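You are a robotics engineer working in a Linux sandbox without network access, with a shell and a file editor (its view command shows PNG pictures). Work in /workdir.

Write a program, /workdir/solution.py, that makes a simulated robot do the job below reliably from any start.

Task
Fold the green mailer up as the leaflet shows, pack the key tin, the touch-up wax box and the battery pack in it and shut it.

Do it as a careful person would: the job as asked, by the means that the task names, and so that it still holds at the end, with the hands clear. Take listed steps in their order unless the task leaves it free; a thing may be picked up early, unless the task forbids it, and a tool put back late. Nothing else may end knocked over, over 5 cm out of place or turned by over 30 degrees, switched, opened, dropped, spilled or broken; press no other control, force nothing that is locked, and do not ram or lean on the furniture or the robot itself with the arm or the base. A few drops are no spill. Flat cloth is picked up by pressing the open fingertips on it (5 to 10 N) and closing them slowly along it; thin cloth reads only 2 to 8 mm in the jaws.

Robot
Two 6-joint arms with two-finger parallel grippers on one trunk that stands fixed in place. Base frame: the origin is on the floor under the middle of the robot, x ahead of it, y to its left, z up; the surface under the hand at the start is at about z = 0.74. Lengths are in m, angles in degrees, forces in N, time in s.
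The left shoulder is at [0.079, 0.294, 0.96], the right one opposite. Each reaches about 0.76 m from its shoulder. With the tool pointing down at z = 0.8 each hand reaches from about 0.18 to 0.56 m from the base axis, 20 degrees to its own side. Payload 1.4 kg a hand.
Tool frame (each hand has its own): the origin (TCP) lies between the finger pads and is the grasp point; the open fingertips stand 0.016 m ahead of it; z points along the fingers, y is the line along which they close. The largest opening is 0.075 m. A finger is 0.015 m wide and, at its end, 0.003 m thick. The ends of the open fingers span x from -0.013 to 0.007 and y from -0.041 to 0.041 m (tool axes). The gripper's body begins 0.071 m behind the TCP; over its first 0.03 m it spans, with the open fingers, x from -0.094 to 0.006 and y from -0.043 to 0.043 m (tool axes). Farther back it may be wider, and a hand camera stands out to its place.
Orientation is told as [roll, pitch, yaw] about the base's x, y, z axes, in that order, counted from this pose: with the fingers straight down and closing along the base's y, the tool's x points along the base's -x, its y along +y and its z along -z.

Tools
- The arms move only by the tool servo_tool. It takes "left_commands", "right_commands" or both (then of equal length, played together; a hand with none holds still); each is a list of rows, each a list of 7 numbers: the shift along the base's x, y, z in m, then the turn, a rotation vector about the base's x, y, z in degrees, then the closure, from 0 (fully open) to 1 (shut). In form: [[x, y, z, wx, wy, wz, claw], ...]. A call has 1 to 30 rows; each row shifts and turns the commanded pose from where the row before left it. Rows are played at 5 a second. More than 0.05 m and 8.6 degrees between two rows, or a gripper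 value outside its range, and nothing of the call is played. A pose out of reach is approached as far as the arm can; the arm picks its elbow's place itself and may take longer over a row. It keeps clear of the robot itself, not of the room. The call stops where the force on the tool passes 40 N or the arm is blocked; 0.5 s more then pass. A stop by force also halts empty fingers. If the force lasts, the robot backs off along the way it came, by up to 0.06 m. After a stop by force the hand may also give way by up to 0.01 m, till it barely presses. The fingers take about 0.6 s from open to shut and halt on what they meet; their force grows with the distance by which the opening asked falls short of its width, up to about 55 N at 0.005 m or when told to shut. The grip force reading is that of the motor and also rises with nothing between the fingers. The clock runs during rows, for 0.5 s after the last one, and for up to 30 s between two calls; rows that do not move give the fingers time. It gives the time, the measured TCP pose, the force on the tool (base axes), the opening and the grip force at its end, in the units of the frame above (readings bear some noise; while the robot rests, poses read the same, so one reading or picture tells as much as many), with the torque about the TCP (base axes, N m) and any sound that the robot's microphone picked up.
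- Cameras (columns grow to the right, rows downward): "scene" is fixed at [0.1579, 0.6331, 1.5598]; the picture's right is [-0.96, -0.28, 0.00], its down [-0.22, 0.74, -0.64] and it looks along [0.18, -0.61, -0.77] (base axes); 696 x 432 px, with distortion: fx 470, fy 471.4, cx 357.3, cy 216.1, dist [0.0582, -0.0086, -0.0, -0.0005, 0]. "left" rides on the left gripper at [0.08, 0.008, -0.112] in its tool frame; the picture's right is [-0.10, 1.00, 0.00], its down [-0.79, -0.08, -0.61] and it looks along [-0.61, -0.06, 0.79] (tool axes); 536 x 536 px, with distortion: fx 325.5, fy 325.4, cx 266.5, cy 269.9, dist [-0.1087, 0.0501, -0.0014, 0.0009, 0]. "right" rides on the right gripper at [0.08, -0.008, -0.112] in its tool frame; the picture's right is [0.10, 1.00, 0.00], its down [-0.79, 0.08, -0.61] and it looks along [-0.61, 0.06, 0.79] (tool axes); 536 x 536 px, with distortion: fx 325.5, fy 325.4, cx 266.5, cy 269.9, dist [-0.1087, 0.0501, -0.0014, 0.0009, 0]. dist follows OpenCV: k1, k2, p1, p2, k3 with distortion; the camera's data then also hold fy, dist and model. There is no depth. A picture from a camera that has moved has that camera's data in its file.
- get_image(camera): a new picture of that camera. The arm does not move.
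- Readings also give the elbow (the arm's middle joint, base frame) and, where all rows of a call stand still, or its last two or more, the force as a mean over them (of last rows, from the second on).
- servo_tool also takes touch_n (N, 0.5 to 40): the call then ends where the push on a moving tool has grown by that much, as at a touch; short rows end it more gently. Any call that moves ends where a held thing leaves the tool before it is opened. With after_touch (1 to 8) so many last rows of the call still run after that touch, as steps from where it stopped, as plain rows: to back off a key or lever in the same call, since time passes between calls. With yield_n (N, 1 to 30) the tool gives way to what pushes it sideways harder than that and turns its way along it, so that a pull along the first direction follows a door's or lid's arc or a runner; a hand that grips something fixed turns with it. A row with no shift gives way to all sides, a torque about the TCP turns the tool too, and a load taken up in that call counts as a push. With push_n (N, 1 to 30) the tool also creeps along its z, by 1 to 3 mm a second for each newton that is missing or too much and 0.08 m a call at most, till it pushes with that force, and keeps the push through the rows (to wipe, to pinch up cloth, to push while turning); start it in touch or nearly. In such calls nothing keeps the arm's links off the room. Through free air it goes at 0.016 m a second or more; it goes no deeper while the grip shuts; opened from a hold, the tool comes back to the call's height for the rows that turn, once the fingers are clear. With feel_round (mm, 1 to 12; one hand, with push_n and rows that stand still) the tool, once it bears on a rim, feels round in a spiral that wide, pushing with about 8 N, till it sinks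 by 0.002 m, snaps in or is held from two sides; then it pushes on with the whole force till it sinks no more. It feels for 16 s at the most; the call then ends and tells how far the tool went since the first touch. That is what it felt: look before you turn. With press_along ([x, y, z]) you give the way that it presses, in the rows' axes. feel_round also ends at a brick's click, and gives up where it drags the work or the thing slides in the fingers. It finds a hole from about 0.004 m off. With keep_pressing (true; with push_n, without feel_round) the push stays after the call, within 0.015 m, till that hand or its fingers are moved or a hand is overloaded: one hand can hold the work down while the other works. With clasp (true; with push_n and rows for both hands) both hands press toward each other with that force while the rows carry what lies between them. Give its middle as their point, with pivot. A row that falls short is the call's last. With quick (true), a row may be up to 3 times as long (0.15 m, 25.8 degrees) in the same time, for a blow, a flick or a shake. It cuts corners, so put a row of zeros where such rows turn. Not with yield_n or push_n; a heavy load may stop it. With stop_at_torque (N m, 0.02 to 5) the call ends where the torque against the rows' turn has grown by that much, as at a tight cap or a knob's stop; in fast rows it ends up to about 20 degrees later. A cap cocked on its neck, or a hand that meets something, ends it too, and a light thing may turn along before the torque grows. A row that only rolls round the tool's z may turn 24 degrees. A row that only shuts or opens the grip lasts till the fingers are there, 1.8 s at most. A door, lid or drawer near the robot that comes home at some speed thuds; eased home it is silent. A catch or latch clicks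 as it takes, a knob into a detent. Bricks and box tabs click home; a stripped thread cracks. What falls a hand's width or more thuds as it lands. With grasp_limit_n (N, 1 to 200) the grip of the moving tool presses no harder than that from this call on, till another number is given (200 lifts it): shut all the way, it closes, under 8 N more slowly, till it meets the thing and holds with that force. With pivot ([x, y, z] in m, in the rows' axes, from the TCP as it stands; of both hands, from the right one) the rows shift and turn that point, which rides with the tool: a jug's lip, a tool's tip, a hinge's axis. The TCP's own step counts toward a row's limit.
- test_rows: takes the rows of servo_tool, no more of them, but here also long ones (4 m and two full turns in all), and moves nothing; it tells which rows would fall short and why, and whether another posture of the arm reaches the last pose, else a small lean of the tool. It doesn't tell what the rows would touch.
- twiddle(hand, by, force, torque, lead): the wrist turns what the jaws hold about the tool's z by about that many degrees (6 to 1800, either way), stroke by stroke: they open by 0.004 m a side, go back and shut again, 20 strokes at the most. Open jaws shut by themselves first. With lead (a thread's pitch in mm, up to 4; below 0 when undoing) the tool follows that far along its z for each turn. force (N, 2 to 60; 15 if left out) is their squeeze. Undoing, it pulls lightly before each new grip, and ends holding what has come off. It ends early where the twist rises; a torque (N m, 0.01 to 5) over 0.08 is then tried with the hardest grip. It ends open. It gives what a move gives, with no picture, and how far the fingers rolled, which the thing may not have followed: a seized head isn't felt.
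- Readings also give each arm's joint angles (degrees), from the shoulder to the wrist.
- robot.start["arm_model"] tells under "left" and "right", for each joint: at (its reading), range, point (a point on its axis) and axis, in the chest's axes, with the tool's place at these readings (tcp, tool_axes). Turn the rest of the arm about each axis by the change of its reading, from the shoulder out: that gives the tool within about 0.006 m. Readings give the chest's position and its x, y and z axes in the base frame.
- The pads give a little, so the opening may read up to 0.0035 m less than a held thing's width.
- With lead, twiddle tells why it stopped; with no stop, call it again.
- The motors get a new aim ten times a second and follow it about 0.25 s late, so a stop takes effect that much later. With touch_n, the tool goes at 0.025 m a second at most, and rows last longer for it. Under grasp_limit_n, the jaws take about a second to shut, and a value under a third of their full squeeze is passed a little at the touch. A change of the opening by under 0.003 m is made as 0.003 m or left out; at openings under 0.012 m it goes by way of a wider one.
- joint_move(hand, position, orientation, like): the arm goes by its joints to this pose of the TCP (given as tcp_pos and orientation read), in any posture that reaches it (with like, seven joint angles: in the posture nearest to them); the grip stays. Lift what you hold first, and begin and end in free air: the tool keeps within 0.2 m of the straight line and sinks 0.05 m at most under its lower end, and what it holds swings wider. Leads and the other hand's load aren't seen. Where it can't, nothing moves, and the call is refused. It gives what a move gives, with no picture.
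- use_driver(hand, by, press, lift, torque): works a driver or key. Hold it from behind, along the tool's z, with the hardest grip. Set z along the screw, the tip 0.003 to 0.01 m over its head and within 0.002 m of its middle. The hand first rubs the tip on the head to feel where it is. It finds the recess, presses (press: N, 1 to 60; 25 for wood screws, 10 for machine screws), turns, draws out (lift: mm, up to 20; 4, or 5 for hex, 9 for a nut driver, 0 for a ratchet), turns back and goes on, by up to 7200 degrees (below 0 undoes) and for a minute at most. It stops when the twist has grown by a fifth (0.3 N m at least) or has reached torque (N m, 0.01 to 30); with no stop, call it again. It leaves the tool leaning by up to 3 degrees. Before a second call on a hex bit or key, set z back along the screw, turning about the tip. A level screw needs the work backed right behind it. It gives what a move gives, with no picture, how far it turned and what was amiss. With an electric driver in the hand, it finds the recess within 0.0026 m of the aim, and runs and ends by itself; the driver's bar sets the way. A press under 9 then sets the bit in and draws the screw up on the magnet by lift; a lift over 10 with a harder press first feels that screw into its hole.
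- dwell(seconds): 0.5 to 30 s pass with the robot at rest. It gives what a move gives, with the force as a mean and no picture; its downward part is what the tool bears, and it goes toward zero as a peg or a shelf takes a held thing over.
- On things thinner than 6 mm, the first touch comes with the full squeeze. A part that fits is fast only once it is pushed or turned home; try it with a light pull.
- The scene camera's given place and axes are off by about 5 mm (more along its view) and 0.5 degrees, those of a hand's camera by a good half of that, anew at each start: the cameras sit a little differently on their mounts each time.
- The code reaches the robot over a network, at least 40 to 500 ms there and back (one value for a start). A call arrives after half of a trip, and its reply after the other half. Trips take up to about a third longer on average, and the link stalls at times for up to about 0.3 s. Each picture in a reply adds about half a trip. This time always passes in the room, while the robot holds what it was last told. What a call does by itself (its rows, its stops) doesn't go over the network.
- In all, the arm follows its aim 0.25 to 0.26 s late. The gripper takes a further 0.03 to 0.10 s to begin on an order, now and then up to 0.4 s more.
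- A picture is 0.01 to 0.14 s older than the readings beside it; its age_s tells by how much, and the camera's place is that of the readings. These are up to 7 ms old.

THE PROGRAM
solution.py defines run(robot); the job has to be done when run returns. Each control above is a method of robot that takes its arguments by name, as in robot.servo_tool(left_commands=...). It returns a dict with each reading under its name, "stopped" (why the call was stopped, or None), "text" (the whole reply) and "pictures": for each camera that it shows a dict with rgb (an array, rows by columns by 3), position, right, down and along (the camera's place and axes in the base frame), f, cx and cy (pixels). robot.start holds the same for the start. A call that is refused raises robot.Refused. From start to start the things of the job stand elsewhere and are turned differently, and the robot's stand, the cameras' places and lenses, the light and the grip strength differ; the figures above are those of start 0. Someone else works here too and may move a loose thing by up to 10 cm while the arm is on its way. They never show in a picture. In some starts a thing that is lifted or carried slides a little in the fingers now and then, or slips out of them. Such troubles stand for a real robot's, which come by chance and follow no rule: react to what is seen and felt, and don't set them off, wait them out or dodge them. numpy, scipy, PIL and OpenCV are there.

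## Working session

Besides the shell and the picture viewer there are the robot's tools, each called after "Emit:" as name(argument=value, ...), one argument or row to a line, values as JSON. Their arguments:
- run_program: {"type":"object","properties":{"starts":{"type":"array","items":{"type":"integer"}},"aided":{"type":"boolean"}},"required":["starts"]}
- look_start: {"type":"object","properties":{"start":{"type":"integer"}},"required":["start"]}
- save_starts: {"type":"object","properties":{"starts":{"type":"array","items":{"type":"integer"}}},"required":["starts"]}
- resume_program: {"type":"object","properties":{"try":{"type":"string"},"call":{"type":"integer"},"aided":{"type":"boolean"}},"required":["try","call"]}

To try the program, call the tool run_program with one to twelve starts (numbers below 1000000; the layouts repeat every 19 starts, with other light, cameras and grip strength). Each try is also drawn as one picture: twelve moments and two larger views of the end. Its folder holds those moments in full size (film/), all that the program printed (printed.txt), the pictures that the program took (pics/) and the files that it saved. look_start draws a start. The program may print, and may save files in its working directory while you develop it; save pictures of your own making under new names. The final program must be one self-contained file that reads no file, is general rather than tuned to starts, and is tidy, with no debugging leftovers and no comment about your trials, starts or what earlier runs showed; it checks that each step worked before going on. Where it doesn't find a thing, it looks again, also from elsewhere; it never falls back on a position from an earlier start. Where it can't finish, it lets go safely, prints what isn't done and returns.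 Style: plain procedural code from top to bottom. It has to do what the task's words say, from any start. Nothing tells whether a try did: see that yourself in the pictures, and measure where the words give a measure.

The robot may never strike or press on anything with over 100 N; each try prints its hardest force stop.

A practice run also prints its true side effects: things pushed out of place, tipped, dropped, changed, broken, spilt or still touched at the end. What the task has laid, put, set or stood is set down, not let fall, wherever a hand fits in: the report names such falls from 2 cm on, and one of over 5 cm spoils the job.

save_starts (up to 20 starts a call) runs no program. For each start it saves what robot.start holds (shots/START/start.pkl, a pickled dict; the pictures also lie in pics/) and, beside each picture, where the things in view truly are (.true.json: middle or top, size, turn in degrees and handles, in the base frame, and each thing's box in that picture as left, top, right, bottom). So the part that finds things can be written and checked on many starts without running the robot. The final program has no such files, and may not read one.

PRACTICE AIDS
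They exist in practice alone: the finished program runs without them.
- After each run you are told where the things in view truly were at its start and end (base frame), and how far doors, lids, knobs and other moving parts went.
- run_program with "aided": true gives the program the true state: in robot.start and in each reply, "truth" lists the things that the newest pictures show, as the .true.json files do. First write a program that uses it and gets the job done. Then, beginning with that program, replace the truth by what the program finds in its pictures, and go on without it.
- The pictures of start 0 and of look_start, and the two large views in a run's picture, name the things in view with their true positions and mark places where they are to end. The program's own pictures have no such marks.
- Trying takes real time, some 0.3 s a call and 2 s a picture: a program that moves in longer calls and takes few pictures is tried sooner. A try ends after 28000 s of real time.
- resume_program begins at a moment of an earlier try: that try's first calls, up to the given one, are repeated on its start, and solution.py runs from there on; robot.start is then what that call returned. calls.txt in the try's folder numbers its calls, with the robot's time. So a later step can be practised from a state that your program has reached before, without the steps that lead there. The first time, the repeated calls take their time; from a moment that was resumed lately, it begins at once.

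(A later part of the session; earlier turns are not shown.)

```bash
cd /workdir/src; cat c_vision.py z_run.py
```

```text
# ---------------------------------------------------------------- seeing the mailer

def read_pose(reply, h):
    R = Rotation.from_euler("xyz", reply[h + "_orientation"], degrees=True).as_matrix() @ DOWN
    return np.array(reply[h + "_tcp_pos"]) * 1000, R


def make_shot(reply, name):
    """A picture with its camera's data, its green parts and the arms' readings."""
    data = reply["pictures"][name]
    rgb = cv2.GaussianBlur(data["rgb"].astype(np.float32), (0, 0), 0.8)
    excess = rgb[..., 1] - rgb[..., 0]
    green = np.clip((excess / (rgb[..., 1] + rgb[..., 0] + 8) - 0.02) / 0.09, 0, 1) * (rgb[..., 1] > 0.97 * rgb[..., 2])
    shot = SimpleNamespace(
        name=name, rgb=rgb, excess=excess, green=green.astype(np.float32), lens=data,
        place=np.array(data["position"]) * 1000, axes=np.array([data["right"], data["down"], data["along"]]).T,
        q={h: arm_angles(h, *read_pose(S.reply, h))[0] for h in HANDS},
        gap={h: S.reply[h + "_finger_gap"] * 1000 for h in HANDS})
    if name in HANDS:
        keep = sag_kept(name, shot.q[name])
        i = SAG[name]
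        S.x[i] *= keep
        S.cov[i, :] *= keep
        S.cov[:, i] *= keep
        S.cov[i, i] += (1 - keep ** 2) * SAG_SPREAD ** 2 + 0.08 ** 2
        S.seen_at[name] = shot.q[name]
    shot.clear = clear_view(shot)
    return shot


def take(name):
    return make_shot(S.robot.get_image(camera=name), name)


def sag_kept(h, q):
    return np.exp(-np.linalg.norm((q - S.seen_at[h]) * [1, 1, 1, 1, 1, 0.5]) / 70)


def joint_error(h, q, x=None):
    x = S.x if x is None else x
    return x[OFFSET[h]] + x[SAG[h]] * sag_kept(h, q)


def twists(points, axes):
    return np.hstack([np.cross(points, axes), axes]) * RAD


def camera_of(shot, x):
    """The camera's true place and axes, and how each unknown moves it (as a twist)."""
    place, axes, moves = shot.place, shot.axes, np.zeros((len(x), 6))
    if shot.name in HANDS:
        h, q = shot.name, shot.q[shot.name]
        p0, R0 = arm_pose(h, q)
        p1, R1, points, joint_axes = arm_chain(h, q + joint_error(h, q, x))
        place, axes = p1 + R1 @ R0.T @ (place - p0), R1 @ R0.T @ axes
        moves[OFFSET[h]] = twists(points, joint_axes)
        moves[SAG[h]] = moves[OFFSET[h]] * sag_kept(h, q)
    i = MOUNT[shot.name]
    place = place + axes @ x[i[3:]]
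    moves[i[:3]], moves[i[3:], :3] = twists(place, axes.T), axes.T
    return place, axes @ turn(x[i[:3]]), moves


def project(shot, camera, points):
    local = (points - camera[0]) @ camera[1]
    u, v = (local[..., k] / np.maximum(local[..., 2], 1) for k in (0, 1))
    k1, k2, p1, p2, k3 = shot.lens["dist"]
    r2 = np.minimum(u * u + v * v, 2.0)
    scale = 1 + r2 * (k1 + r2 * (k2 + r2 * k3))
    return np.stack([shot.lens["f"] * (u * scale + 2 * p1 * u * v + p2 * (r2 + 2 * u * u)) + shot.lens["cx"],
                     shot.lens["fy"] * (v * scale + 2 * p2 * u * v + p1 * (r2 + 2 * v * v)) + shot.lens["cy"]], -1)


def sample(image, pixels):
    pixels = np.clip(pixels, -9, 9999).astype(np.float32)
    flat = pixels.reshape(len(pixels), -1, 2)
    return cv2.remap(image, flat[..., 0], flat[..., 1], cv2.INTER_LINEAR).reshape(pixels.shape[:-1] + image.shape[2:])


def clear_view(shot):
    """1 where neither arm covers the picture."""
    camera = camera_of(shot, S.x)
    mask = np.ones(shot.green.shape, np.uint8)
    for h in HANDS:
        parts = arm_parts(h, shot.q[h] + joint_error(h, shot.q[h]), shot.gap[h])
        for part in parts[:4] if h == shot.name else parts:
            part = part[(part - camera[0]) @ camera[1][:, 2] > 25]
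            if len(part) > 2:
                cv2.fillConvexPoly(mask, cv2.convexHull(np.clip(project(shot, camera, part), -3e3, 3e3).astype(np.int32)), 0)
    return cv2.erode(mask, np.ones((11, 11), np.uint8), borderValue=0).astype(np.float32)


def visible_edges(shot, x, panels):
    """The outline marks of these panels at which the camera should see the green end: pixel, outward direction,
    panel, and how each unknown shifts them along that direction."""
    camera = camera_of(shot, x)
    frames = list(panel_frames(x).values())
    origins, axes = np.array([f[0] for f in frames]), np.array([f[1] for f in frames])
    folded = np.r_[True, x[HINGES[1:]] > 40]
    use = np.flatnonzero(panels[MARK_PANEL] & folded[MARK_HINGE])
    panel, R, cut = MARK_PANEL[use], axes[MARK_PANEL[use]], MARK_HINGE[use] == 0
    points = origins[panel] + np.einsum("nij,nj->ni", R[:, :, :2], MARK_AT[use])
    out = np.einsum("nij,nj->ni", R[:, :, :2], MARK_OUT[use])
    rays = camera[0] - points
    distance = np.linalg.norm(rays, axis=1)
    facing = (rays * R[:, :, 2]).sum(1) / distance
    points = points + HALF_CARD * np.sign(facing)[:, None] * R[:, :, 2]
    pixels = project(shot, camera, points)
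    good = (np.abs(facing) > 0.15) & (-rays @ camera[1][:, 2] > 40) & (cut | (facing < 0))
    if good.any():
        good &= sample(shot.clear, pixels) > 0.9
    tan_edge = cut & ((rays * out).sum(1) * CARD * shot.lens["f"] / distance ** 2 > 1.3)
    beyond = points + out * (2.5 / np.maximum(np.abs(facing), 0.4))[:, None]
    for i, outline in enumerate(OUTLINES):
        b = (camera[0] - origins[i]) @ axes[i]
        for behind, a in enumerate(((points - origins[i]) @ axes[i], (beyond - origins[i]) @ axes[i])):
            share = a[:, 2] / (a[:, 2] - b[2] + 1e-9)
            hit = (share < 1) & (panel != i) & inside((a + (b - a) * share[:, None])[:, :2], outline, -1.5)
            good &= ~(hit & ~tan_edge) if behind else ~(hit & (share > 0))
    points, pixels, out, panel, normal = points[good], pixels[good], out[good], panel[good], R[good, :, 2]
    slopes = np.stack([project(shot, camera, points + 0.1 * e) - pixels for e in np.eye(3)], -1) * 10
    across = np.einsum("nij,nj->ni", slopes, np.cross(normal, out))[:, ::-1] * [1, -1]
    across *= (np.sign(np.einsum("ni,nij,nj->n", across, slopes, out)) / (np.linalg.norm(across, axis=1) + 1e-9))[:, None]
    g = np.einsum("ni,nij->nj", across, slopes)
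    lines = np.hstack([g, np.cross(points, g)])
    J = -lines @ camera[2].T
    J[:, :2] = g[:, :2]
    J[:, 2] = lines @ twists(mailer_frame(x)[0], UP)
    for i, (_, point, axis, _) in enumerate(PANELS.values()):
        hinge = twists(origins[i] + axes[i] @ vec(*point, 0), axes[i] @ vec(*axis, 0))
        J[:, HINGES[i]] = lines @ hinge * CARRIES[i, panel]
    return pixels, across, panel, J


def edge_profile(shot, pixels, across, reach):
    """How much the picture looks like green ending, at each whole pixel from -reach to reach across the edges."""
    path = pixels[:, None] + across[:, None] * np.arange(-reach - 3, reach + 4)[:, None]
    green, excess, clear = sample(shot.green, path), sample(shot.excess, path), sample(shot.clear, path)
    drop = np.minimum(green[:, :-6], green[:, 1:-5]) - np.minimum(green[:, 4:-2], green[:, 5:-1])
    return np.maximum(drop, 0) * clear[:, 3:-3], excess[:, 2:-4] - excess[:, 4:-2]


def read_edges(shots, x, panels, reach):
    """The profiles of the edges in all the pictures, with their panels and how each unknown shifts them."""
    parts = []
    for shot in shots:
        pixels, across, panel, J = visible_edges(shot, x, panels)
        if len(J):
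            parts.append((*edge_profile(shot, pixels, across, reach), panel, J))
    empty = np.zeros((0, 2 * reach + 1))
    return [np.concatenate(part) for part in zip((empty, empty, np.zeros(0, int), np.zeros((0, len(x)))), *parts)]


def search_edges(shots, panels, reach=70):
    """The best start for a fit among all estimates that the present uncertainty allows."""
    profile, _, _, J = read_edges(shots, S.x, panels, reach)
    if len(J) < 8:
        return S.x
    values, vectors = np.linalg.eigh(S.cov)
    root = vectors * np.sqrt(np.maximum(values, 0))
    _, sizes, ways = np.linalg.svd(J @ root, full_matrices=False)
    root = root @ ways[:max(1, (sizes > 0.15 * np.sqrt(len(J))).sum())].T
    shifts = J @ root
    width = np.median(np.linalg.norm(shifts, axis=1))
    tries, rng = np.zeros((1, root.shape[1])), np.random.default_rng(0)
    for spread in (1.2, 0.6, 0.35, 0.2, 0.12, 0.07, 0.04):
        blur = max(1.0, 0.35 * spread * width)
        score = np.minimum(ndimage.gaussian_filter1d(profile, blur, axis=1) * max(1, 0.6 * blur), 1)
        score[:, [0, -1]] = 0
        tries = np.vstack([tries, tries[rng.integers(len(tries), size=1500)] + rng.normal(0, spread, (1500, root.shape[1]))])
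        at = np.clip(np.rint(tries @ shifts.T).astype(int) + reach, 0, 2 * reach)
        total = score[np.arange(len(J)), at].sum(1) - 0.8 * (tries ** 2).sum(1)
        tries = tries[np.argsort(-total)[:25]]
    return S.x + root @ tries[0]


def surprise(x):
    """How many edge marks it takes to believe hinge angles that are far from the expected ones."""
    return np.minimum((x - S.x)[HINGES] ** 2 / 80, 12).sum()


def fit_edges(shots, panels, x):
    """Fits the estimate to the edges of these panels, beginning at x. Gives it with its covariance, how many marks
    of each panel were found and were to be seen, and its merit."""
    prior, fit = np.linalg.inv(S.cov + 1e-9 * np.eye(len(x))), None
    for reach in (9, 6, 4, 3):
        profile, slope, panel, J = read_edges(shots, x, panels, reach)
        if len(J) < 8:
            return SimpleNamespace(x=S.x.copy(), cov=S.cov, found=np.zeros(len(NAMES)), shown=np.zeros(len(NAMES)), merit=0)
        rows, steps = np.arange(len(J)), np.arange(-reach, reach + 1)
        k = np.clip((slope * (profile > 0.45) * np.exp(-0.7 * (steps / reach) ** 2)).argmax(1), 1, 2 * reach - 1)
        before, peak, after = slope[rows, k - 1], slope[rows, k], slope[rows, k + 1]
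        found = (profile[rows, k] > 0.45) & (peak >= np.maximum(before, after)) & (peak > 2)
        miss = steps[k] + (after - before) / (2 * np.maximum(2 * peak - before - after, 1e-3)) * found
        step = np.zeros(len(x))
        for _ in range(4):
            weight = found / (1 + ((miss - J @ step) / (0.35 * reach)) ** 2) / 1.6 ** 2
            information = prior + J.T @ (J * weight[:, None])
            step = np.linalg.solve(information, J.T @ (weight * miss) - prior @ (x - S.x))
        x = x + step
        x[HINGES] = np.minimum(x[HINGES], 122)
    found &= np.abs(miss - J @ step) < 2
    return SimpleNamespace(x=x, cov=np.linalg.inv(information), found=np.bincount(panel, found, len(NAMES)),
                           shown=np.bincount(panel, None, len(NAMES)),
                           merit=(found - 0.25).sum() - 0.6 * (x - S.x) @ prior @ (x - S.x) - surprise(x))


def scan_hinge(shots, x, name, panels):
    """Sets a hinge in x to the angle at which the pictures show most of the edges that it carries."""
    i, carried = ANGLE[name], panels & CARRIES[NAMES.index(name)]
    spread, scores = np.sqrt(S.cov[i, i]), []
    values = np.arange(max(S.x[i] - 3 * spread, -35), min(S.x[i] + 3 * spread, 125), 2.0)
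    for x[i] in values:
        edges = read_edges(shots, x, carried, 2)[0].max(1)
        scores.append((edges - 0.35).sum() - 1.2 * ((x[i] - S.x[i]) / spread) ** 2 - surprise(x))
    x[i] = values[np.argmax(scores)] if scores else S.x[i]


def fit_all(shots):
    """Fits of the whole mailer: one made at once, and one hinge by hinge from the parts that are known best."""
    whole = np.ones(len(NAMES), bool)
    unsure, starts = unsure_hinges(3), [search_edges(shots, whole)]
    if len(unsure):
        sure = ~CARRIES[unsure].any(0)
        starts.append(fit_edges(shots, sure, search_edges(shots, sure)).x)
        for i in unsure:
            rivals = unsure_hinges(max(3, np.sqrt(S.cov[HINGES[i], HINGES[i]]) / 4))
            scan_hinge(shots, starts[1], NAMES[i], ~CARRIES[rivals[rivals > i]].any(0))
    return [fit_edges(shots, whole, x) for x in starts]


def track(shots, enough):
    """Brings the estimate up to date with pictures, also where the mailer has moved more than it should have.
    Tells whether a great enough share of the edges was found; the estimate stays as it was otherwise."""
    cov, fits = S.cov, []
    for shift, yaw, doubt in ((0, 0, 0), (10, 3, 5), (35, 8, 14)):
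        S.cov = cov.copy()
        may_have_moved(shift, yaw)
        fits += [(fit.merit * (1 - doubt / 60) - doubt, fit) for fit in fit_all(shots)]
        best = max(fits, key=lambda entry: entry[0])[1]
        if best.found.sum() > (0.6 if shift else 0.72) * (best.shown.sum() + 9):
            break
    S.found, S.shown = best.found, best.shown
    seen = (S.found.sum() + 10) / (S.shown.sum() + 20) > enough
    S.x, S.cov = (best.x, best.cov) if seen else (S.x, cov)
    return seen


def look(name):
    return track([take(name)], 0.33)


def confirm(h):
    """Looks with a hand that is about to touch the mailer."""
    before = S.x[PLACE].copy()
    if not look(h) or np.linalg.norm(S.x[:2] - before[:2]) > 35:
        raise Trouble("the mailer is not where it was")


def correct(J, miss, spread):
    gain = S.cov @ J.T @ np.linalg.inv(J @ S.cov @ J.T + np.eye(len(miss)) * spread ** 2)
    S.x, S.cov = S.x + gain @ miss, S.cov - gain @ J @ S.cov


# ---------------------------------------------------------------- the job

def withdraw():
    """Sets down what is carried, and takes both hands off the mailer."""
    for h in HANDS:
        S.aim[h] = read_pose(S.reply, h)
        p, R = S.aim[h]
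        if S.carried and S.gap[h] == 0 and S.reply[h + "_finger_gap"] > 0.01:
            play({h: steps((p, R, 0), (vec(*p[:2], TABLE + 20), R, 0), 10)}, touch_n=8)
            release(h)
            p, R = S.aim[h]
        if p[2] < TABLE + 200:
            gap = max(S.gap[h], S.reply[h + "_finger_gap"] * 1000 + 18)
            away = 50 * UP - 50 * R[:, 2] if R[2, 2] < -0.6 else -90 * R[:, 2]
            play({h: [(p, R, gap)] * 3 + steps((p, R, gap), (p + away, R, gap), 20)})
    S.carried = None


def attempt(aim, step):
    """Does a step, and takes the hands off if it runs into trouble. Tells whether it ran through."""
    try:
        step()
        return True
    except (Trouble, S.robot.Refused) as trouble:
        print("%s: %s" % (aim, trouble))
        withdraw()
        may_have_moved(8, 3)
        return False


def achieve(aim, is_done, step, check, tries=3):
    """Does a step and checks it, till its aim is reached. The step is told how often it has been tried."""
    for count in range(tries):
        if not is_done():
            attempt(aim, lambda: step(count))
            if not attempt(aim, check):
                check()
    if not is_done():
        raise Trouble(aim)
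    stage(aim)


def make_room(goal):
    """Sets aside the things that lie in the way, and squares the blank up on the table."""
    squared = vec(np.clip(S.x[0], 310, goal[0]), goal[1], 0)

    def route():
        return S.x[PLACE], S.x[PLACE] if near(squared, 26, 10) else squared, goal

    def blocking():
        return [thing for thing in S.things if in_the_way(thing.size, thing.place, route())]

    def step(count):
        if not blocking():
            slide_blank(squared)
            survey()
        for thing in blocking():
            set_aside(thing, route())

    def check():
        find_things(S.things)
        track(S.views[:1], 0.45)

    achieve("making room for the blank", lambda: near(squared, 26, 10) and not blocking(), step, check, 9)


def square_box(goal, shift=16, yaw=6):
    achieve("squaring the box up", lambda: near(goal, shift, yaw), lambda count: shift_box(goal), survey)


def fold_walls(goal):
    def bend_up(h):
        achieve("bending the %s side's end up" % h, lambda: angle(h + " inner") > 18, lambda count: raise_handle(h),
                lambda: survey(h + " inner"), 4)

    def raise_back(count):
        bend_up("left")
        fold_back("left", goal, 159 + min(2 * count, 4))

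    def raise_front(force):
        if not near(goal, 45, 18):
            fetch_blank("left", goal)
            survey()
        fold_front("left", force)

    bend_up("right")
    achieve("raising the back wall", lambda: angle("back") > 64, raise_back, lambda: survey("back", "front", "left inner"), 4)
    for force in (29, 34, 38):
        if angle("front") < 78:
            attempt("raising the front wall", lambda: raise_front(force))
            survey("front")
    achieve("raising the front wall", lambda: angle("front") > 68, lambda count: raise_front(34), lambda: survey("front"), 2)


def turn_ears_in(h, goal, most, enough):
    square_box(goal)
    hold(OTHER[h], spot(h, 0, -40, 0), upright(OTHER[h], 27, 10))
    fold_ears(h, most, enough)
    back_out(OTHER[h])


def check_side(h):
    """Looks at a side wall after a try to lock it, for the shape that the click suggests and else for the other.
    One that has sprung open may have any shape."""
    for locked in (S.clicks > 0, S.clicks == 0):
        if locked:
            for name in ("outer", "top", "inner", "front ear", "back ear"):
                expect(h + " " + name, 90, 0.5)
            expect("front", 88.5, 1.2)
            expect("back", 89.5, 1.2)
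        else:
            for name, value, spread in (("outer", min(angle(h + " outer"), 50), 10), ("top", 28, 10), ("inner", 68, 15),
                                        ("front ear", 76, 10), ("back ear", 76, 10)):
                expect(h + " " + name, value, spread)
            may_have_bent(0 if is_locked(OTHER[h]) else 9, "front", "back")
        survey(h + " outer")
        if is_locked(h) == locked:
            break


def fold_sides(goal):
    ears = {h: (h + " front ear", h + " back ear") for h in HANDS}
    for h in ("right", "left"):
        achieve("folding the %s ears in" % h, lambda: min(map(angle, ears[h])) >= 60,
                lambda count: turn_ears_in(h, goal, 142 + 4 * count, 60), lambda: survey(*ears[h]))
    for h in ("right", "left"):
        def roll(count):
            """Once the end walls are upright, the side wall jams under an ear that stands out."""
            S.clicks = 0
            most, enough = (158, 78) if is_locked(OTHER[h]) else (146, 60)
            if angle(h + " outer") < 25 and min(map(angle, ears[h])) < enough:
                turn_ears_in(h, goal, most, enough)
                survey(*ears[h])
            square_box(goal)
            roll_side(h)

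        achieve("locking the %s side" % h, lambda: is_locked(h), roll, lambda: check_side(h))


def pack_things(goal):
    for thing in S.things:
        def step(count):
            square_box(goal, 45, 14)
            pack(thing)

        def check():
            if not lies_in_box(thing):
                survey()
                find_things([thing])

        achieve("packing the " + thing.name, lambda: lies_in_box(thing), step, check, 5)
        thing.packed = True
    survey()


def shut_box():
    def squared(step):
        def do(count):
            if angle("lid") < 18:
                square_box(vec(378, 8, 0), 15, 5)
            step(count)
        return do

    wings = "left wing", "right wing"
    achieve("folding the flap", lambda: angle("flap") > 45, squared(lambda count: fold_flap("left", 96 + 6 * count)),
            lambda: survey("flap"))
    achieve("folding the wings", lambda: min(map(angle, wings)) > 84, squared(lambda count: fold_wings()), lambda: survey(*wings))
    achieve("tucking the flap in", lambda: angle("lid") > 62, squared(lambda count: tuck_flap()), lambda: survey("lid", "flap"), 4)
    achieve("pressing the lid shut", lambda: S.pressed_home and angle("lid") > 76, lambda count: press_lid("left"),
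            lambda: survey("lid"), 5)


def run(robot):
    begin(robot)
    S.things = list_things()
    try:
        first_shots = [make_shot(robot.start, name) for name in robot.start["pictures"]]
        find_mailer(vec(370, 0, 0), vec(230, 260, 180))
        for h in HANDS:
            learn_arm(h)
        find_things(S.things)
        find_table(S.views + first_shots)
        goal = vec(np.clip(max(min(S.x[0] - 15, 405), S.table.near + 142), 390, 420), np.clip(S.x[1], 20, 50), 0)
        make_room(goal)
        fold_walls(goal)
        fold_sides(goal)
        pack_things(goal)
        shut_box()
        print("The mailer is folded, packed and shut.")
    except (Trouble, robot.Refused) as trouble:
        print("Not done: %s, and what comes after it." % trouble)
        withdraw()
```

```bash
cd /workdir/src; cat d_motion.py; sed -n 1,120p e_find.py; cat e9.py; cat b_model.py
```

```text
# ---------------------------------------------------------------- moving

STIFFNESS = vec(5200, 5200, 4000, 330, 300, 170)


def begin(robot):
    S.robot, S.reply = robot, robot.start
    S.aim = {h: read_pose(robot.start, h) for h in HANDS}
    S.gap = {h: OPENING for h in HANDS}
    S.clicks, S.carried, S.pressed_home = 0, None, False
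    begin_estimate()


def pad(sign, gap):
    """The end of one finger's pad, in the tool's frame."""
    return vec(0, sign * gap / 2, 16)


def at(point, R, tip=TIP):
    """The TCP pose that puts a point of the tool at a point of the mailer's frame."""
    origin, axes = mailer_frame()
    return origin + axes @ (np.asarray(point, float) - R @ tip), axes @ R


def pushing(h, point, R, force, tip=TIP):
    """The pose to ask of the soft joints, so that the tool stands at the point and pushes with this force."""
    p, R = at(point, R, tip)
    q, spare = arm_angles(h, p, R)
    if spare < -3:
        raise Trouble("a place is out of the %s hand's reach" % h)
    _, _, points, axes = arm_chain(h, q)
    return arm_pose(h, q + np.cross(axes, p + R @ tip - points) @ mailer_frame()[1] @ force / STIFFNESS)


def reached(h, p, R):
    """Where the tool truly is when it reads this pose."""
    q = arm_angles(h, p, R)[0]
    return arm_pose(h, q + joint_error(h, q))


def true_pose(h):
    return reached(h, *read_pose(S.reply, h))


def tip_place(h, tip=TIP):
    """Where a point of the tool is, in the mailer's frame."""
    p, R = true_pose(h)
    return in_mailer_frame(p + R @ tip)


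def aim_for(h, pose):
    q = arm_angles(h, *pose)[0]
    q, spare = arm_angles(h, *arm_pose(h, q - joint_error(h, q)))
    if spare < 0.5 or arm_angles(h, *pose)[1] < -3:
        raise Trouble("a place is out of the %s hand's reach" % h)
    return arm_pose(h, q)


def ease(h, pose, gap=OPENING):
    """How far a pose is from the end of the arm's range, and from the plate on the robot's chest."""
    q, spare = arm_angles(h, *pose)
    points = np.vstack(arm_parts(h, q, gap)[:5])
    plate = np.hypot(np.maximum(points[:, 0] - 165, 0), np.maximum(np.abs(points[:, 2] - 822) - 23, 0)).min()
    return min(spare, plate - 22)


def leaned(h, pose, tip=TIP):
    """The pose with the tool leaning about its tip, as far as the arm needs to reach there with ease."""
    p, R = pose
    point = p + R @ tip
    axis = unit(np.cross(point - [60, 300 * SIDE[h], 0], [0, 0, 1]))
    for lean in range(0, 70, 3):
        tilted = turn(axis * lean) @ R
        if arm_angles(h, point - tilted @ tip, tilted)[1] > 9:
            return point - tilted @ tip, tilted
    return pose


def line(h, poses, step=30.0):
    """Rows along straight lines through the poses. A pose may carry the jaws' gap as a third item."""
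    rows = [(*S.aim[h], S.gap[h])]
    for pose in poses:
        rows += steps(rows[-1], (*aim_for(h, pose[:2]), pose[2] if len(pose) > 2 else rows[-1][2]), step)
    return rows[1:]


def arc(h, poses, gap=None):
    """Rows along which all joints turn evenly from pose to pose. The jaws shut at once, but open late."""
    angles, path = [arm_angles(h, *pose)[0] for pose in [S.aim[h]] + [aim_for(h, pose) for pose in poses]], []
    for q0, q1 in zip(angles, angles[1:]):
        fine = [arm_pose(h, q0 + (q1 - q0) * k / 8) for k in range(9)]
        count = int(8 * max(max(np.linalg.norm(a[0] - b[0]) / 40, np.linalg.norm(turn_of(a[1] @ b[1].T)) / 8)
                            for a, b in zip(fine, fine[1:]))) + 1
        path += [arm_pose(h, q0 + (q1 - q0) * k / count) for k in range(1, count + 1)]
    gap = S.gap[h] if gap is None else gap
    return [(*pose, gap if 2 * k >= len(path) else min(gap, S.gap[h])) for k, pose in enumerate(path, 1)]


def clearances(h, rows):
    """About how far the hand and the arm are from the standing parts of the mailer, at each of these true poses."""
    frames = list(panel_frames(S.x).values())
    card = np.vstack([card_points(S.x, 16)] + [t + MARK_AT[MARK_PANEL == i][::2] @ R[:, :2].T for i, (t, R) in enumerate(frames)])
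    card, room = card[card[:, 2] > TABLE + 12], []
    for p, R, gap in rows:
        hulls = [ConvexHull(part).equations for part in arm_parts(h, arm_angles(h, p, R)[0], gap)[:7]]
        room.append(min((card @ faces[:, :3].T + faces[:, 3]).max(1).min(initial=99) for faces in hulls))
    return np.array(room)


def free_way(h, pose, gap=None):
    """Rows through free air to the pose, by a detour where the direct way would come too near the mailer."""
    ways = []
    for detour in ([], [rest_pose(h)], [far_pose(h)]):
        rows = arc(h, detour + [pose], gap)
        room = clearances(h, [(*reached(h, p, R), width) for p, R, width in rows])
        nearness = (np.maximum(22 - room, 0) ** 2).sum() / 20
        ways.append((len(rows) + nearness, rows))
        if nearness < 2:
            break
    return min(ways, key=lambda way: way[0])[1]


def steps(start, end, step=45.0, swivel=8.0):
    """Rows along the straight line between two poses with their gaps."""
    (p0, R0, gap0), (p1, R1, gap1) = start, end
    w = turn_of(R1 @ R0.T)
    count = int(max(np.linalg.norm(p1 - p0) / step, np.linalg.norm(w) / swivel)) + 1
    return [(p0 + (p1 - p0) * k, turn(w * k) @ R0, gap0 + (gap1 - gap0) * k) for k in np.arange(1, count + 1) / count]


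def play(paths, **options):
    """Plays rows for one hand or both. Tells whether all of them were played. Card that slips between the
    jaws stops a call like a lost thing; unless a thing is carried, the rows then go on."""
    while any(paths.values()):
        count, commands = min(30, max(len(rows) for rows in paths.values())), {}
        for h, rows in paths.items():
            commands[h + "_commands"] = []
            for p1, R1, gap in (rows + [rows[-1]] * count)[:count]:
                p0, R0 = S.aim[h]
                row = [*(p1 - p0) / 1000, *turn_of(R1 @ R0.T), np.clip(1 - gap / OPENING, 0, 1)]
                commands[h + "_commands"].append([float(value) for value in row])
                S.aim[h], S.gap[h] = (p1, R1), gap
        S.reply = S.robot.servo_tool(**commands, **options)
        stop = S.reply["stopped"] or ""
        S.clicks += str(S.reply.get("heard")).count("click")
        if stop or any("out of reach" in key for key in S.reply):
            for h in HANDS if "force" in stop else paths:
                S.aim[h] = read_pose(S.reply, h)
            if "left the tool" not in stop or S.carried:
                return False
            row = re.search(r"row (\d+)", stop)
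            done = int(row.group(1)) - 1 if row else count - 1
            paths = {h: rows[min(done, len(rows) - 1):] for h, rows in paths.items()}
            paths = {h: steps((*S.aim[h], rows[0][2]), rows[0]) + rows[1:] for h, rows in paths.items()}
        elif all(len(rows) <= count for rows in paths.values()):
            break
        else:
            paths = {h: rows[min(count, len(rows) - 1):] for h, rows in paths.items()}
    return True


def move(paths, **options):
    if not play(paths, **options):
        raise Trouble("a hand was stopped on its way")


def glide(h, poses, step=30.0):
    move({h: line(h, poses, step)})


def push(h, poses, step):
    """Like glide, where a stop by force is no harm. Tells whether the hand got to the end."""
    return play({h: line(h, poses, step)})


def travel(poses, gap=None, **options):
    """Moves through free air. A hand that is stopped or falls short tries once more; if the other hand is in its
    way and idle, that one makes room first."""
    for near_enough in (9, 22):
        play({h: free_way(h, pose, gap) for h, pose in poses.items()}, **options)
        if all(np.linalg.norm(read_pose(S.reply, h)[0] - aim_for(h, pose)[0]) < near_enough for h, pose in poses.items()):
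            return
        S.aim.update({h: read_pose(S.reply, h) for h in poses})
        for h in HANDS:
            if h not in poses and "other arm" in S.reply["text"] and S.gap[h] == OPENING and tip_place(h)[2] > 120:
                play({h: free_way(h, far_pose(h))})
    raise Trouble("a hand was stopped on its way")


def swing(h, pose, gap=None):
    travel({h: pose}, gap, grasp_limit_n=200)


def set_gap(h, gap, **options):
    play({h: [(*S.aim[h], gap)]}, **options)


def sided(h, R):
    """A pose of the left hand, as it is for the left hand or mirrored for the right one."""
    mirror = np.diag([1.0, SIDE[h], 1.0])
    return mirror @ R @ mirror


def far_pose(h):
    """A pose in which the arm leaves the scene camera a free view."""
    return (vec(225, 530, 990), rz(25) @ DOWN) if h == "left" else (vec(290, -420, 960), rz(10) @ DOWN)


def rest_pose(h, back=0.0):
    """A pose above the mailer from which the hand's camera sees all of it; drawn back, it also stands lower."""
    x = max(np.clip(S.x[0] - 45, 300, 400) - 0.7 * back, 262)
    return vec(x, np.clip(S.x[1], -100, 100) + 125 * SIDE[h], 990 - back), sided(h, rz(-30) @ ry(-15 - back / 5) @ DOWN)


# ---------------------------------------------------------------- finding the mailer, the hands and the things

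def placed(points, places):
    """The points of a body that lies on the table, for each of these places (x, y and yaw)."""
    c, s = np.cos(places[:, 2:] * RAD), np.sin(places[:, 2:] * RAD)
    x, y, z = np.moveaxis(points, -1, 0)
    return np.stack([places[:, :1] + c * x - s * y, places[:, 1:2] + s * x + c * y, TABLE + z + 0 * c], -1)


def shown_at(shots, images, points):
    """Sums over the pictures of the values at the points, and of how well the points are in view."""
    total = cover = 0
    for shot, image in zip(shots, images):
        camera = camera_of(shot, S.x)
        rays, pixels = points - camera[0], project(shot, camera, points)
        clear = sample(shot.clear, pixels) * (rays @ camera[1][:, 2] > 0.6 * np.linalg.norm(rays, axis=-1))
        total, cover = total + sample(image, pixels) * clear, cover + clear
    return total, cover


def best_place(score, middle, spread, count):
    """Searches ever more narrowly for the place with the highest score."""
    rng = np.random.default_rng(0)
    tries = middle + rng.uniform(-1, 1, (count, 3)) * spread
    for step in (12, 7, 4, 2, 1, 0):
        scores = score(tries)
        best = tries[np.argsort(-scores)[:12]]
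        tries = np.vstack([best, best[rng.integers(12, size=250)] + rng.normal(0, step, (250, 3))])
    return best[0], scores.max()


def match_mailer(shots, middle, spread):
    """The place at which the panels whose angles are known cover the most green, and how well they do."""
    points = in_mailer_frame(card_points(S.x, 27, ~CARRIES[unsure_hinges(20)].any(0)))

    def score(places):
        total, cover = shown_at(shots, [2 * shot.green - 1 for shot in shots], placed(points, places))
        return (total / np.maximum(cover, 1)).mean(1)

    return best_place(score, middle, spread, 8000)


def side_view(h, x, y, yaw, pitch):
    return leaned(h, (vec(x, y * SIDE[h], 965), sided(h, rz(yaw) @ ry(-pitch) @ DOWN)))


def wide_views():
    """Ever new pictures of the table: the scene with the arms out of the way, then from the hands."""
    travel({h: far_pose(h) for h in HANDS}, OPENING)
    S.views = [take("scene")]
    yield S.views[-1:]
    for view in ((430, 260, -25, 10), (270, 320, -10, 0), (520, 200, 10, 10), (310, 120, -15, 3), (560, 220, -25, 10)):
        travel({h: side_view(h, *view) for h in HANDS})
        S.views += [take(h) for h in HANDS]
        yield S.views[-2:]


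def find_mailer(middle, spread):
    for _ in wide_views():
        S.x[PLACE], share = match_mailer(S.views, middle, spread)
        may_have_moved(12, 4)
        if share > 0.6 and track(S.views[:1] + S.views[1:][-2:], 0.45):
            return
    raise Trouble("finding the mailer")


def look_from_above(twice=False):
    """Looks with both hands; twice, from two places, shows a wall that the first look sees edge-on."""
    shots = []
    for back in (85, 0) if twice else (0,):
        travel({h: rest_pose(h, back) for h in HANDS}, OPENING)
        shots += [take(h) for h in HANDS]
    return track(shots, 0.45)


def survey(*unsure):
    """Looks at the mailer with both hands, and searches for it if it isn't where it should be.
    The hinges that are named may stand at any angle."""
    expect("base", 0, 0)
    may_have_moved(3, 1)
    may_have_bent(2, *NAMES[1:])
    may_have_bent(40, *unsure)
    if look_from_above(bool(unsure)):
        return
    for doubt in (0, 12):
        may_have_bent(doubt, *NAMES[1:])
        find_mailer(S.x[PLACE].copy(), vec(150, 150, 50))
        may_have_bent(40, *unsure)
        if look_from_above(True):
            return
    raise Trouble("making out the mailer's shape")


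def find_fingertips(shot):
    """Corrects the camera's place on its mount from where the open fingertips show against the green card."""
    h = shot.name
    p, R = arm_pose(h, shot.q[h] + joint_error(h, shot.q[h]))
    camera, rows, misses = camera_of(shot, S.x), [], []
    for s in (1, -1):
        tip = p + R @ [6, s * (shot.gap[h] / 2 + 2), 16]
        pixel = project(shot, camera, tip)
        along = unit(pixel - project(shot, camera, tip - R @ [0, 5 * s * 0.3, 5]))
        a, b = np.meshgrid(np.arange(-26, 18, 0.25), np.arange(-22, 22, 0.25), indexing="ij")
        window = pixel + a[..., None] * along + b[..., None] * vec(along[1], -along[0])
        excess = sample(shot.excess, window)
        card = np.median(excess[-20:])
        labels = ndimage.label(excess < (card + np.percentile(excess[:40], 10)) / 2)[0]
        finger = labels == np.argmax(np.bincount(labels[0], minlength=2)[1:]) + 1
        if np.median(sample(shot.green, window)[-20:]) < 0.8 or not finger.any() or a[finger].max() > 16:
            return False
        seen = window[finger & (a > a[finger].max() - 2)].mean(0)
        slopes = np.stack([project(shot, camera, tip + 0.1 * e) - pixel for e in np.eye(3)], -1) * 10
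        J = np.zeros((2, len(S.x)))
        J[:, MOUNT[h]] = -np.hstack([slopes, np.cross(tip, slopes)]) @ camera[2][MOUNT[h]].T
        rows.append(J)
        misses.append(seen - pixel)
    correct(np.vstack(rows), np.concatenate(misses), 0.7)
    return True
def run(robot):
    load(robot,'079_start217/c514',514)
    try: shut_box(); print('SHUT')
    except Trouble as t: print('Not done',t); withdraw()


# ---------------------------------------------------------------- the mailer

CARD = 2.8
HALF_CARD = CARD / 2


def cut_out():
    """Each panel as its parent, a point and the direction of its hinge, and its outline in the flat blank.
    The base counts as hinged to the table at the blank's front edge, about which the blank is tilted once."""
    def mirrored(points):
        return [(x, -y) for x, y in points[::-1]]

    def whole(points):
        return points + mirrored(points)

    panels = {
        "base": (None, (-121.8, 0), (0, -1), whole([(-59, 98.3), (59, 98.3)])),
        "front": ("base", (-59, 0), (0, 1), whole([(-121.8, 10), (-121.8, 95.1), (-59, 95.1)])),
        "back": ("base", (59, 0), (0, -1), whole([(59, 95.1), (119.5, 95.1), (122.1, 88)])),
        "lid": ("back", (122.1, 0), (0, -1), whole([(122.1, 87.2), (236.3, 87.2)])),
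        "flap": ("lid", (236.3, 0), (0, -1),
                 whole([(236.3, 82.5), (273, 82.5), (283, 79.5), (290.2, 71.7), (293, 62)]))}
    ear = [(63, 95.1), (63, 147), (66, 150), (104, 150), (117.7, 124), (119.7, 95.1)]
    wing = [(123.5, 87.2), (129, 105), (141, 120), (157, 132.3), (173, 141.1), (210, 141.1), (228.6, 87.2)]
    for h, s in SIDE.items():
        for name, parent, outline in (
                ("front ear", "front", [(-x, y) for x, y in ear[::-1]]),
                ("back ear", "back", ear),
                ("outer", "base", [(-59.5, 98.3), (-59.5, 161.4), (59.5, 161.4), (59.5, 98.3)]),
                ("top", h + " outer", [(-56, 161.4), (-55.6, 168.2), (55.6, 168.2), (56, 161.4)]),
                ("inner", h + " top", [(-55.6, 168.2), (-52.5, 229.6), (52.5, 229.6), (55.6, 168.2)]),
                ("wing", "lid", wing)):
            panels[h + " " + name] = (parent, (0, s * outline[0][1]), (s, 0), outline if s > 0 else mirrored(outline))
    return panels


PANELS = cut_out()
NAMES = list(PANELS)
OUTLINES = [np.array(PANELS[name][3], float) for name in NAMES]


def lineage(name):
    return [] if name is None else [name] + lineage(PANELS[name][0])


CARRIES = np.array([[a in lineage(b) for b in NAMES] for a in NAMES])


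def inside(points, outline, margin=0.0):
    """Which points lie within a convex outline, by at least the margin."""
    sides = np.roll(outline, -1, 0) - outline
    sides = sides / np.linalg.norm(sides, axis=1)[:, None]
    d = points[..., None, :] - outline
    return (d[..., 0] * sides[:, 1] - d[..., 1] * sides[:, 0] >= margin).all(-1)


def outline_marks():
    """Points along all outlines: place, outward direction, panel, and the hinge they lie on (0 on a cut edge)."""
    marks = []
    for i, outline in enumerate(OUTLINES):
        for a, b in zip(outline, np.roll(outline, -1, 0)):
            length = np.linalg.norm(b - a)
            count = int((length - 3) / 4)
            for k in range(count):
                t = (b - a) / length
                p, out = a + t * (1.5 + (length - 3) * (k + 0.5) / count), vec(-t[1], t[0])
                beyond = [j for j, other in enumerate(OUTLINES) if j != i and inside(p + out, other)]
                notch = p[0] < -120 and abs(p[1]) < 10
                tab = abs(p[1]) > 229 and 18 < abs(p[0]) < 42
                if not (notch or tab):
                    marks.append((*p, *out, i, max(i, beyond[0]) if beyond else 0))
    marks = np.array(marks)
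    return marks[:, :2], marks[:, 2:4], marks[:, 4].astype(int), marks[:, 5].astype(int)


MARK_AT, MARK_OUT, MARK_PANEL, MARK_HINGE = outline_marks()

# The estimate holds the mailer's place, its hinge angles and the errors of the arms and the cameras.
PLACE = np.arange(3)
HINGES = 3 + np.arange(len(NAMES))
ANGLE = dict(zip(NAMES, HINGES))
OFFSET = {"left": 20 + np.arange(6), "right": 26 + np.arange(6)}
SAG = {"left": 32 + np.arange(6), "right": 38 + np.arange(6)}
MOUNT = {"left": 44 + np.arange(6), "right": 50 + np.arange(6), "scene": 56 + np.arange(6)}
SAG_SPREAD = vec(0.25, 0.3, 0.35, 0.5, 0.4, 0.5)


def begin_estimate():
    spread = np.full(62, 0.15)
    spread[PLACE], spread[ANGLE["base"]] = (20, 20, 5), 0
    for h in HANDS:
        spread[OFFSET[h]] = 1, 0.8, 1, 2.5, 1.4, 2
        spread[SAG[h]] = SAG_SPREAD
        spread[MOUNT[h]] = 0.25, 0.25, 0.25, 2, 2, 2
    spread[MOUNT["scene"]] = 0.4, 0.4, 0.4, 4, 4, 6
    S.x, S.cov = np.zeros(len(spread)), np.diag(spread ** 2)
    S.seen_at = {h: np.zeros(6) for h in HANDS}


def angle(name):
    return S.x[ANGLE[name]]


def expect(name, value, spread):
    i = ANGLE[name]
    S.x[i] = value
    S.cov[i, :] = S.cov[:, i] = 0
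    S.cov[i, i] = spread ** 2


def may_have_moved(shift, yaw):
    S.cov[PLACE, PLACE] += vec(shift, shift, yaw) ** 2


def may_have_bent(spread, *names):
    i = [ANGLE[name] for name in names]
    S.cov[i, i] += spread ** 2


def near(goal, shift, yaw):
    return np.linalg.norm(S.x[:2] - goal[:2]) < shift and abs(S.x[2] - goal[2]) < yaw


def unsure_hinges(spread):
    return np.flatnonzero(S.cov[HINGES, HINGES] > spread ** 2)


def mailer_frame(x=None):
    x = S.x if x is None else x
    return vec(x[0], x[1], TABLE), rz(x[2])


def in_mailer_frame(points):
    origin, axes = mailer_frame()
    return (points - origin) @ axes


def panel_frames(x):
    """Origin and axes of each panel's mid-plane in the base frame, for points given as in the flat blank."""
    origin, R = mailer_frame(x)
    frames, table = {}, (origin + [0, 0, HALF_CARD], R)
    for name, (parent, point, axis, _) in PANELS.items():
        t, R = frames.get(parent, table)
        fold, point = turn(vec(*axis, 0) * x[ANGLE[name]]), vec(*point, 0)
        frames[name] = t + R @ (point - fold @ point), R @ fold
    return frames


def on_panel(name, point, angles=None):
    """Where a point of a panel is in the mailer's frame, with some of the hinges set to other angles."""
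    x = S.x.copy()
    x[PLACE] = 0
    for hinge, value in (angles or {}).items():
        x[ANGLE[hinge]] = value
    t, R = panel_frames(x)[name]
    return t + R @ np.asarray(point, float) - [0, 0, TABLE]


def card_points(x, spacing, panels=CARRIES[0]):
    """Points spread evenly over these panels, in the base frame."""
    grid = block(np.arange(-118, 293, spacing), np.arange(-226 // spacing + 1, 226 // spacing + 1) * spacing, (0,))
    return np.vstack([t + grid[inside(grid[:, :2], outline)] @ R.T
                      for (t, R), outline, use in zip(panel_frames(x).values(), OUTLINES, panels) if use])
```

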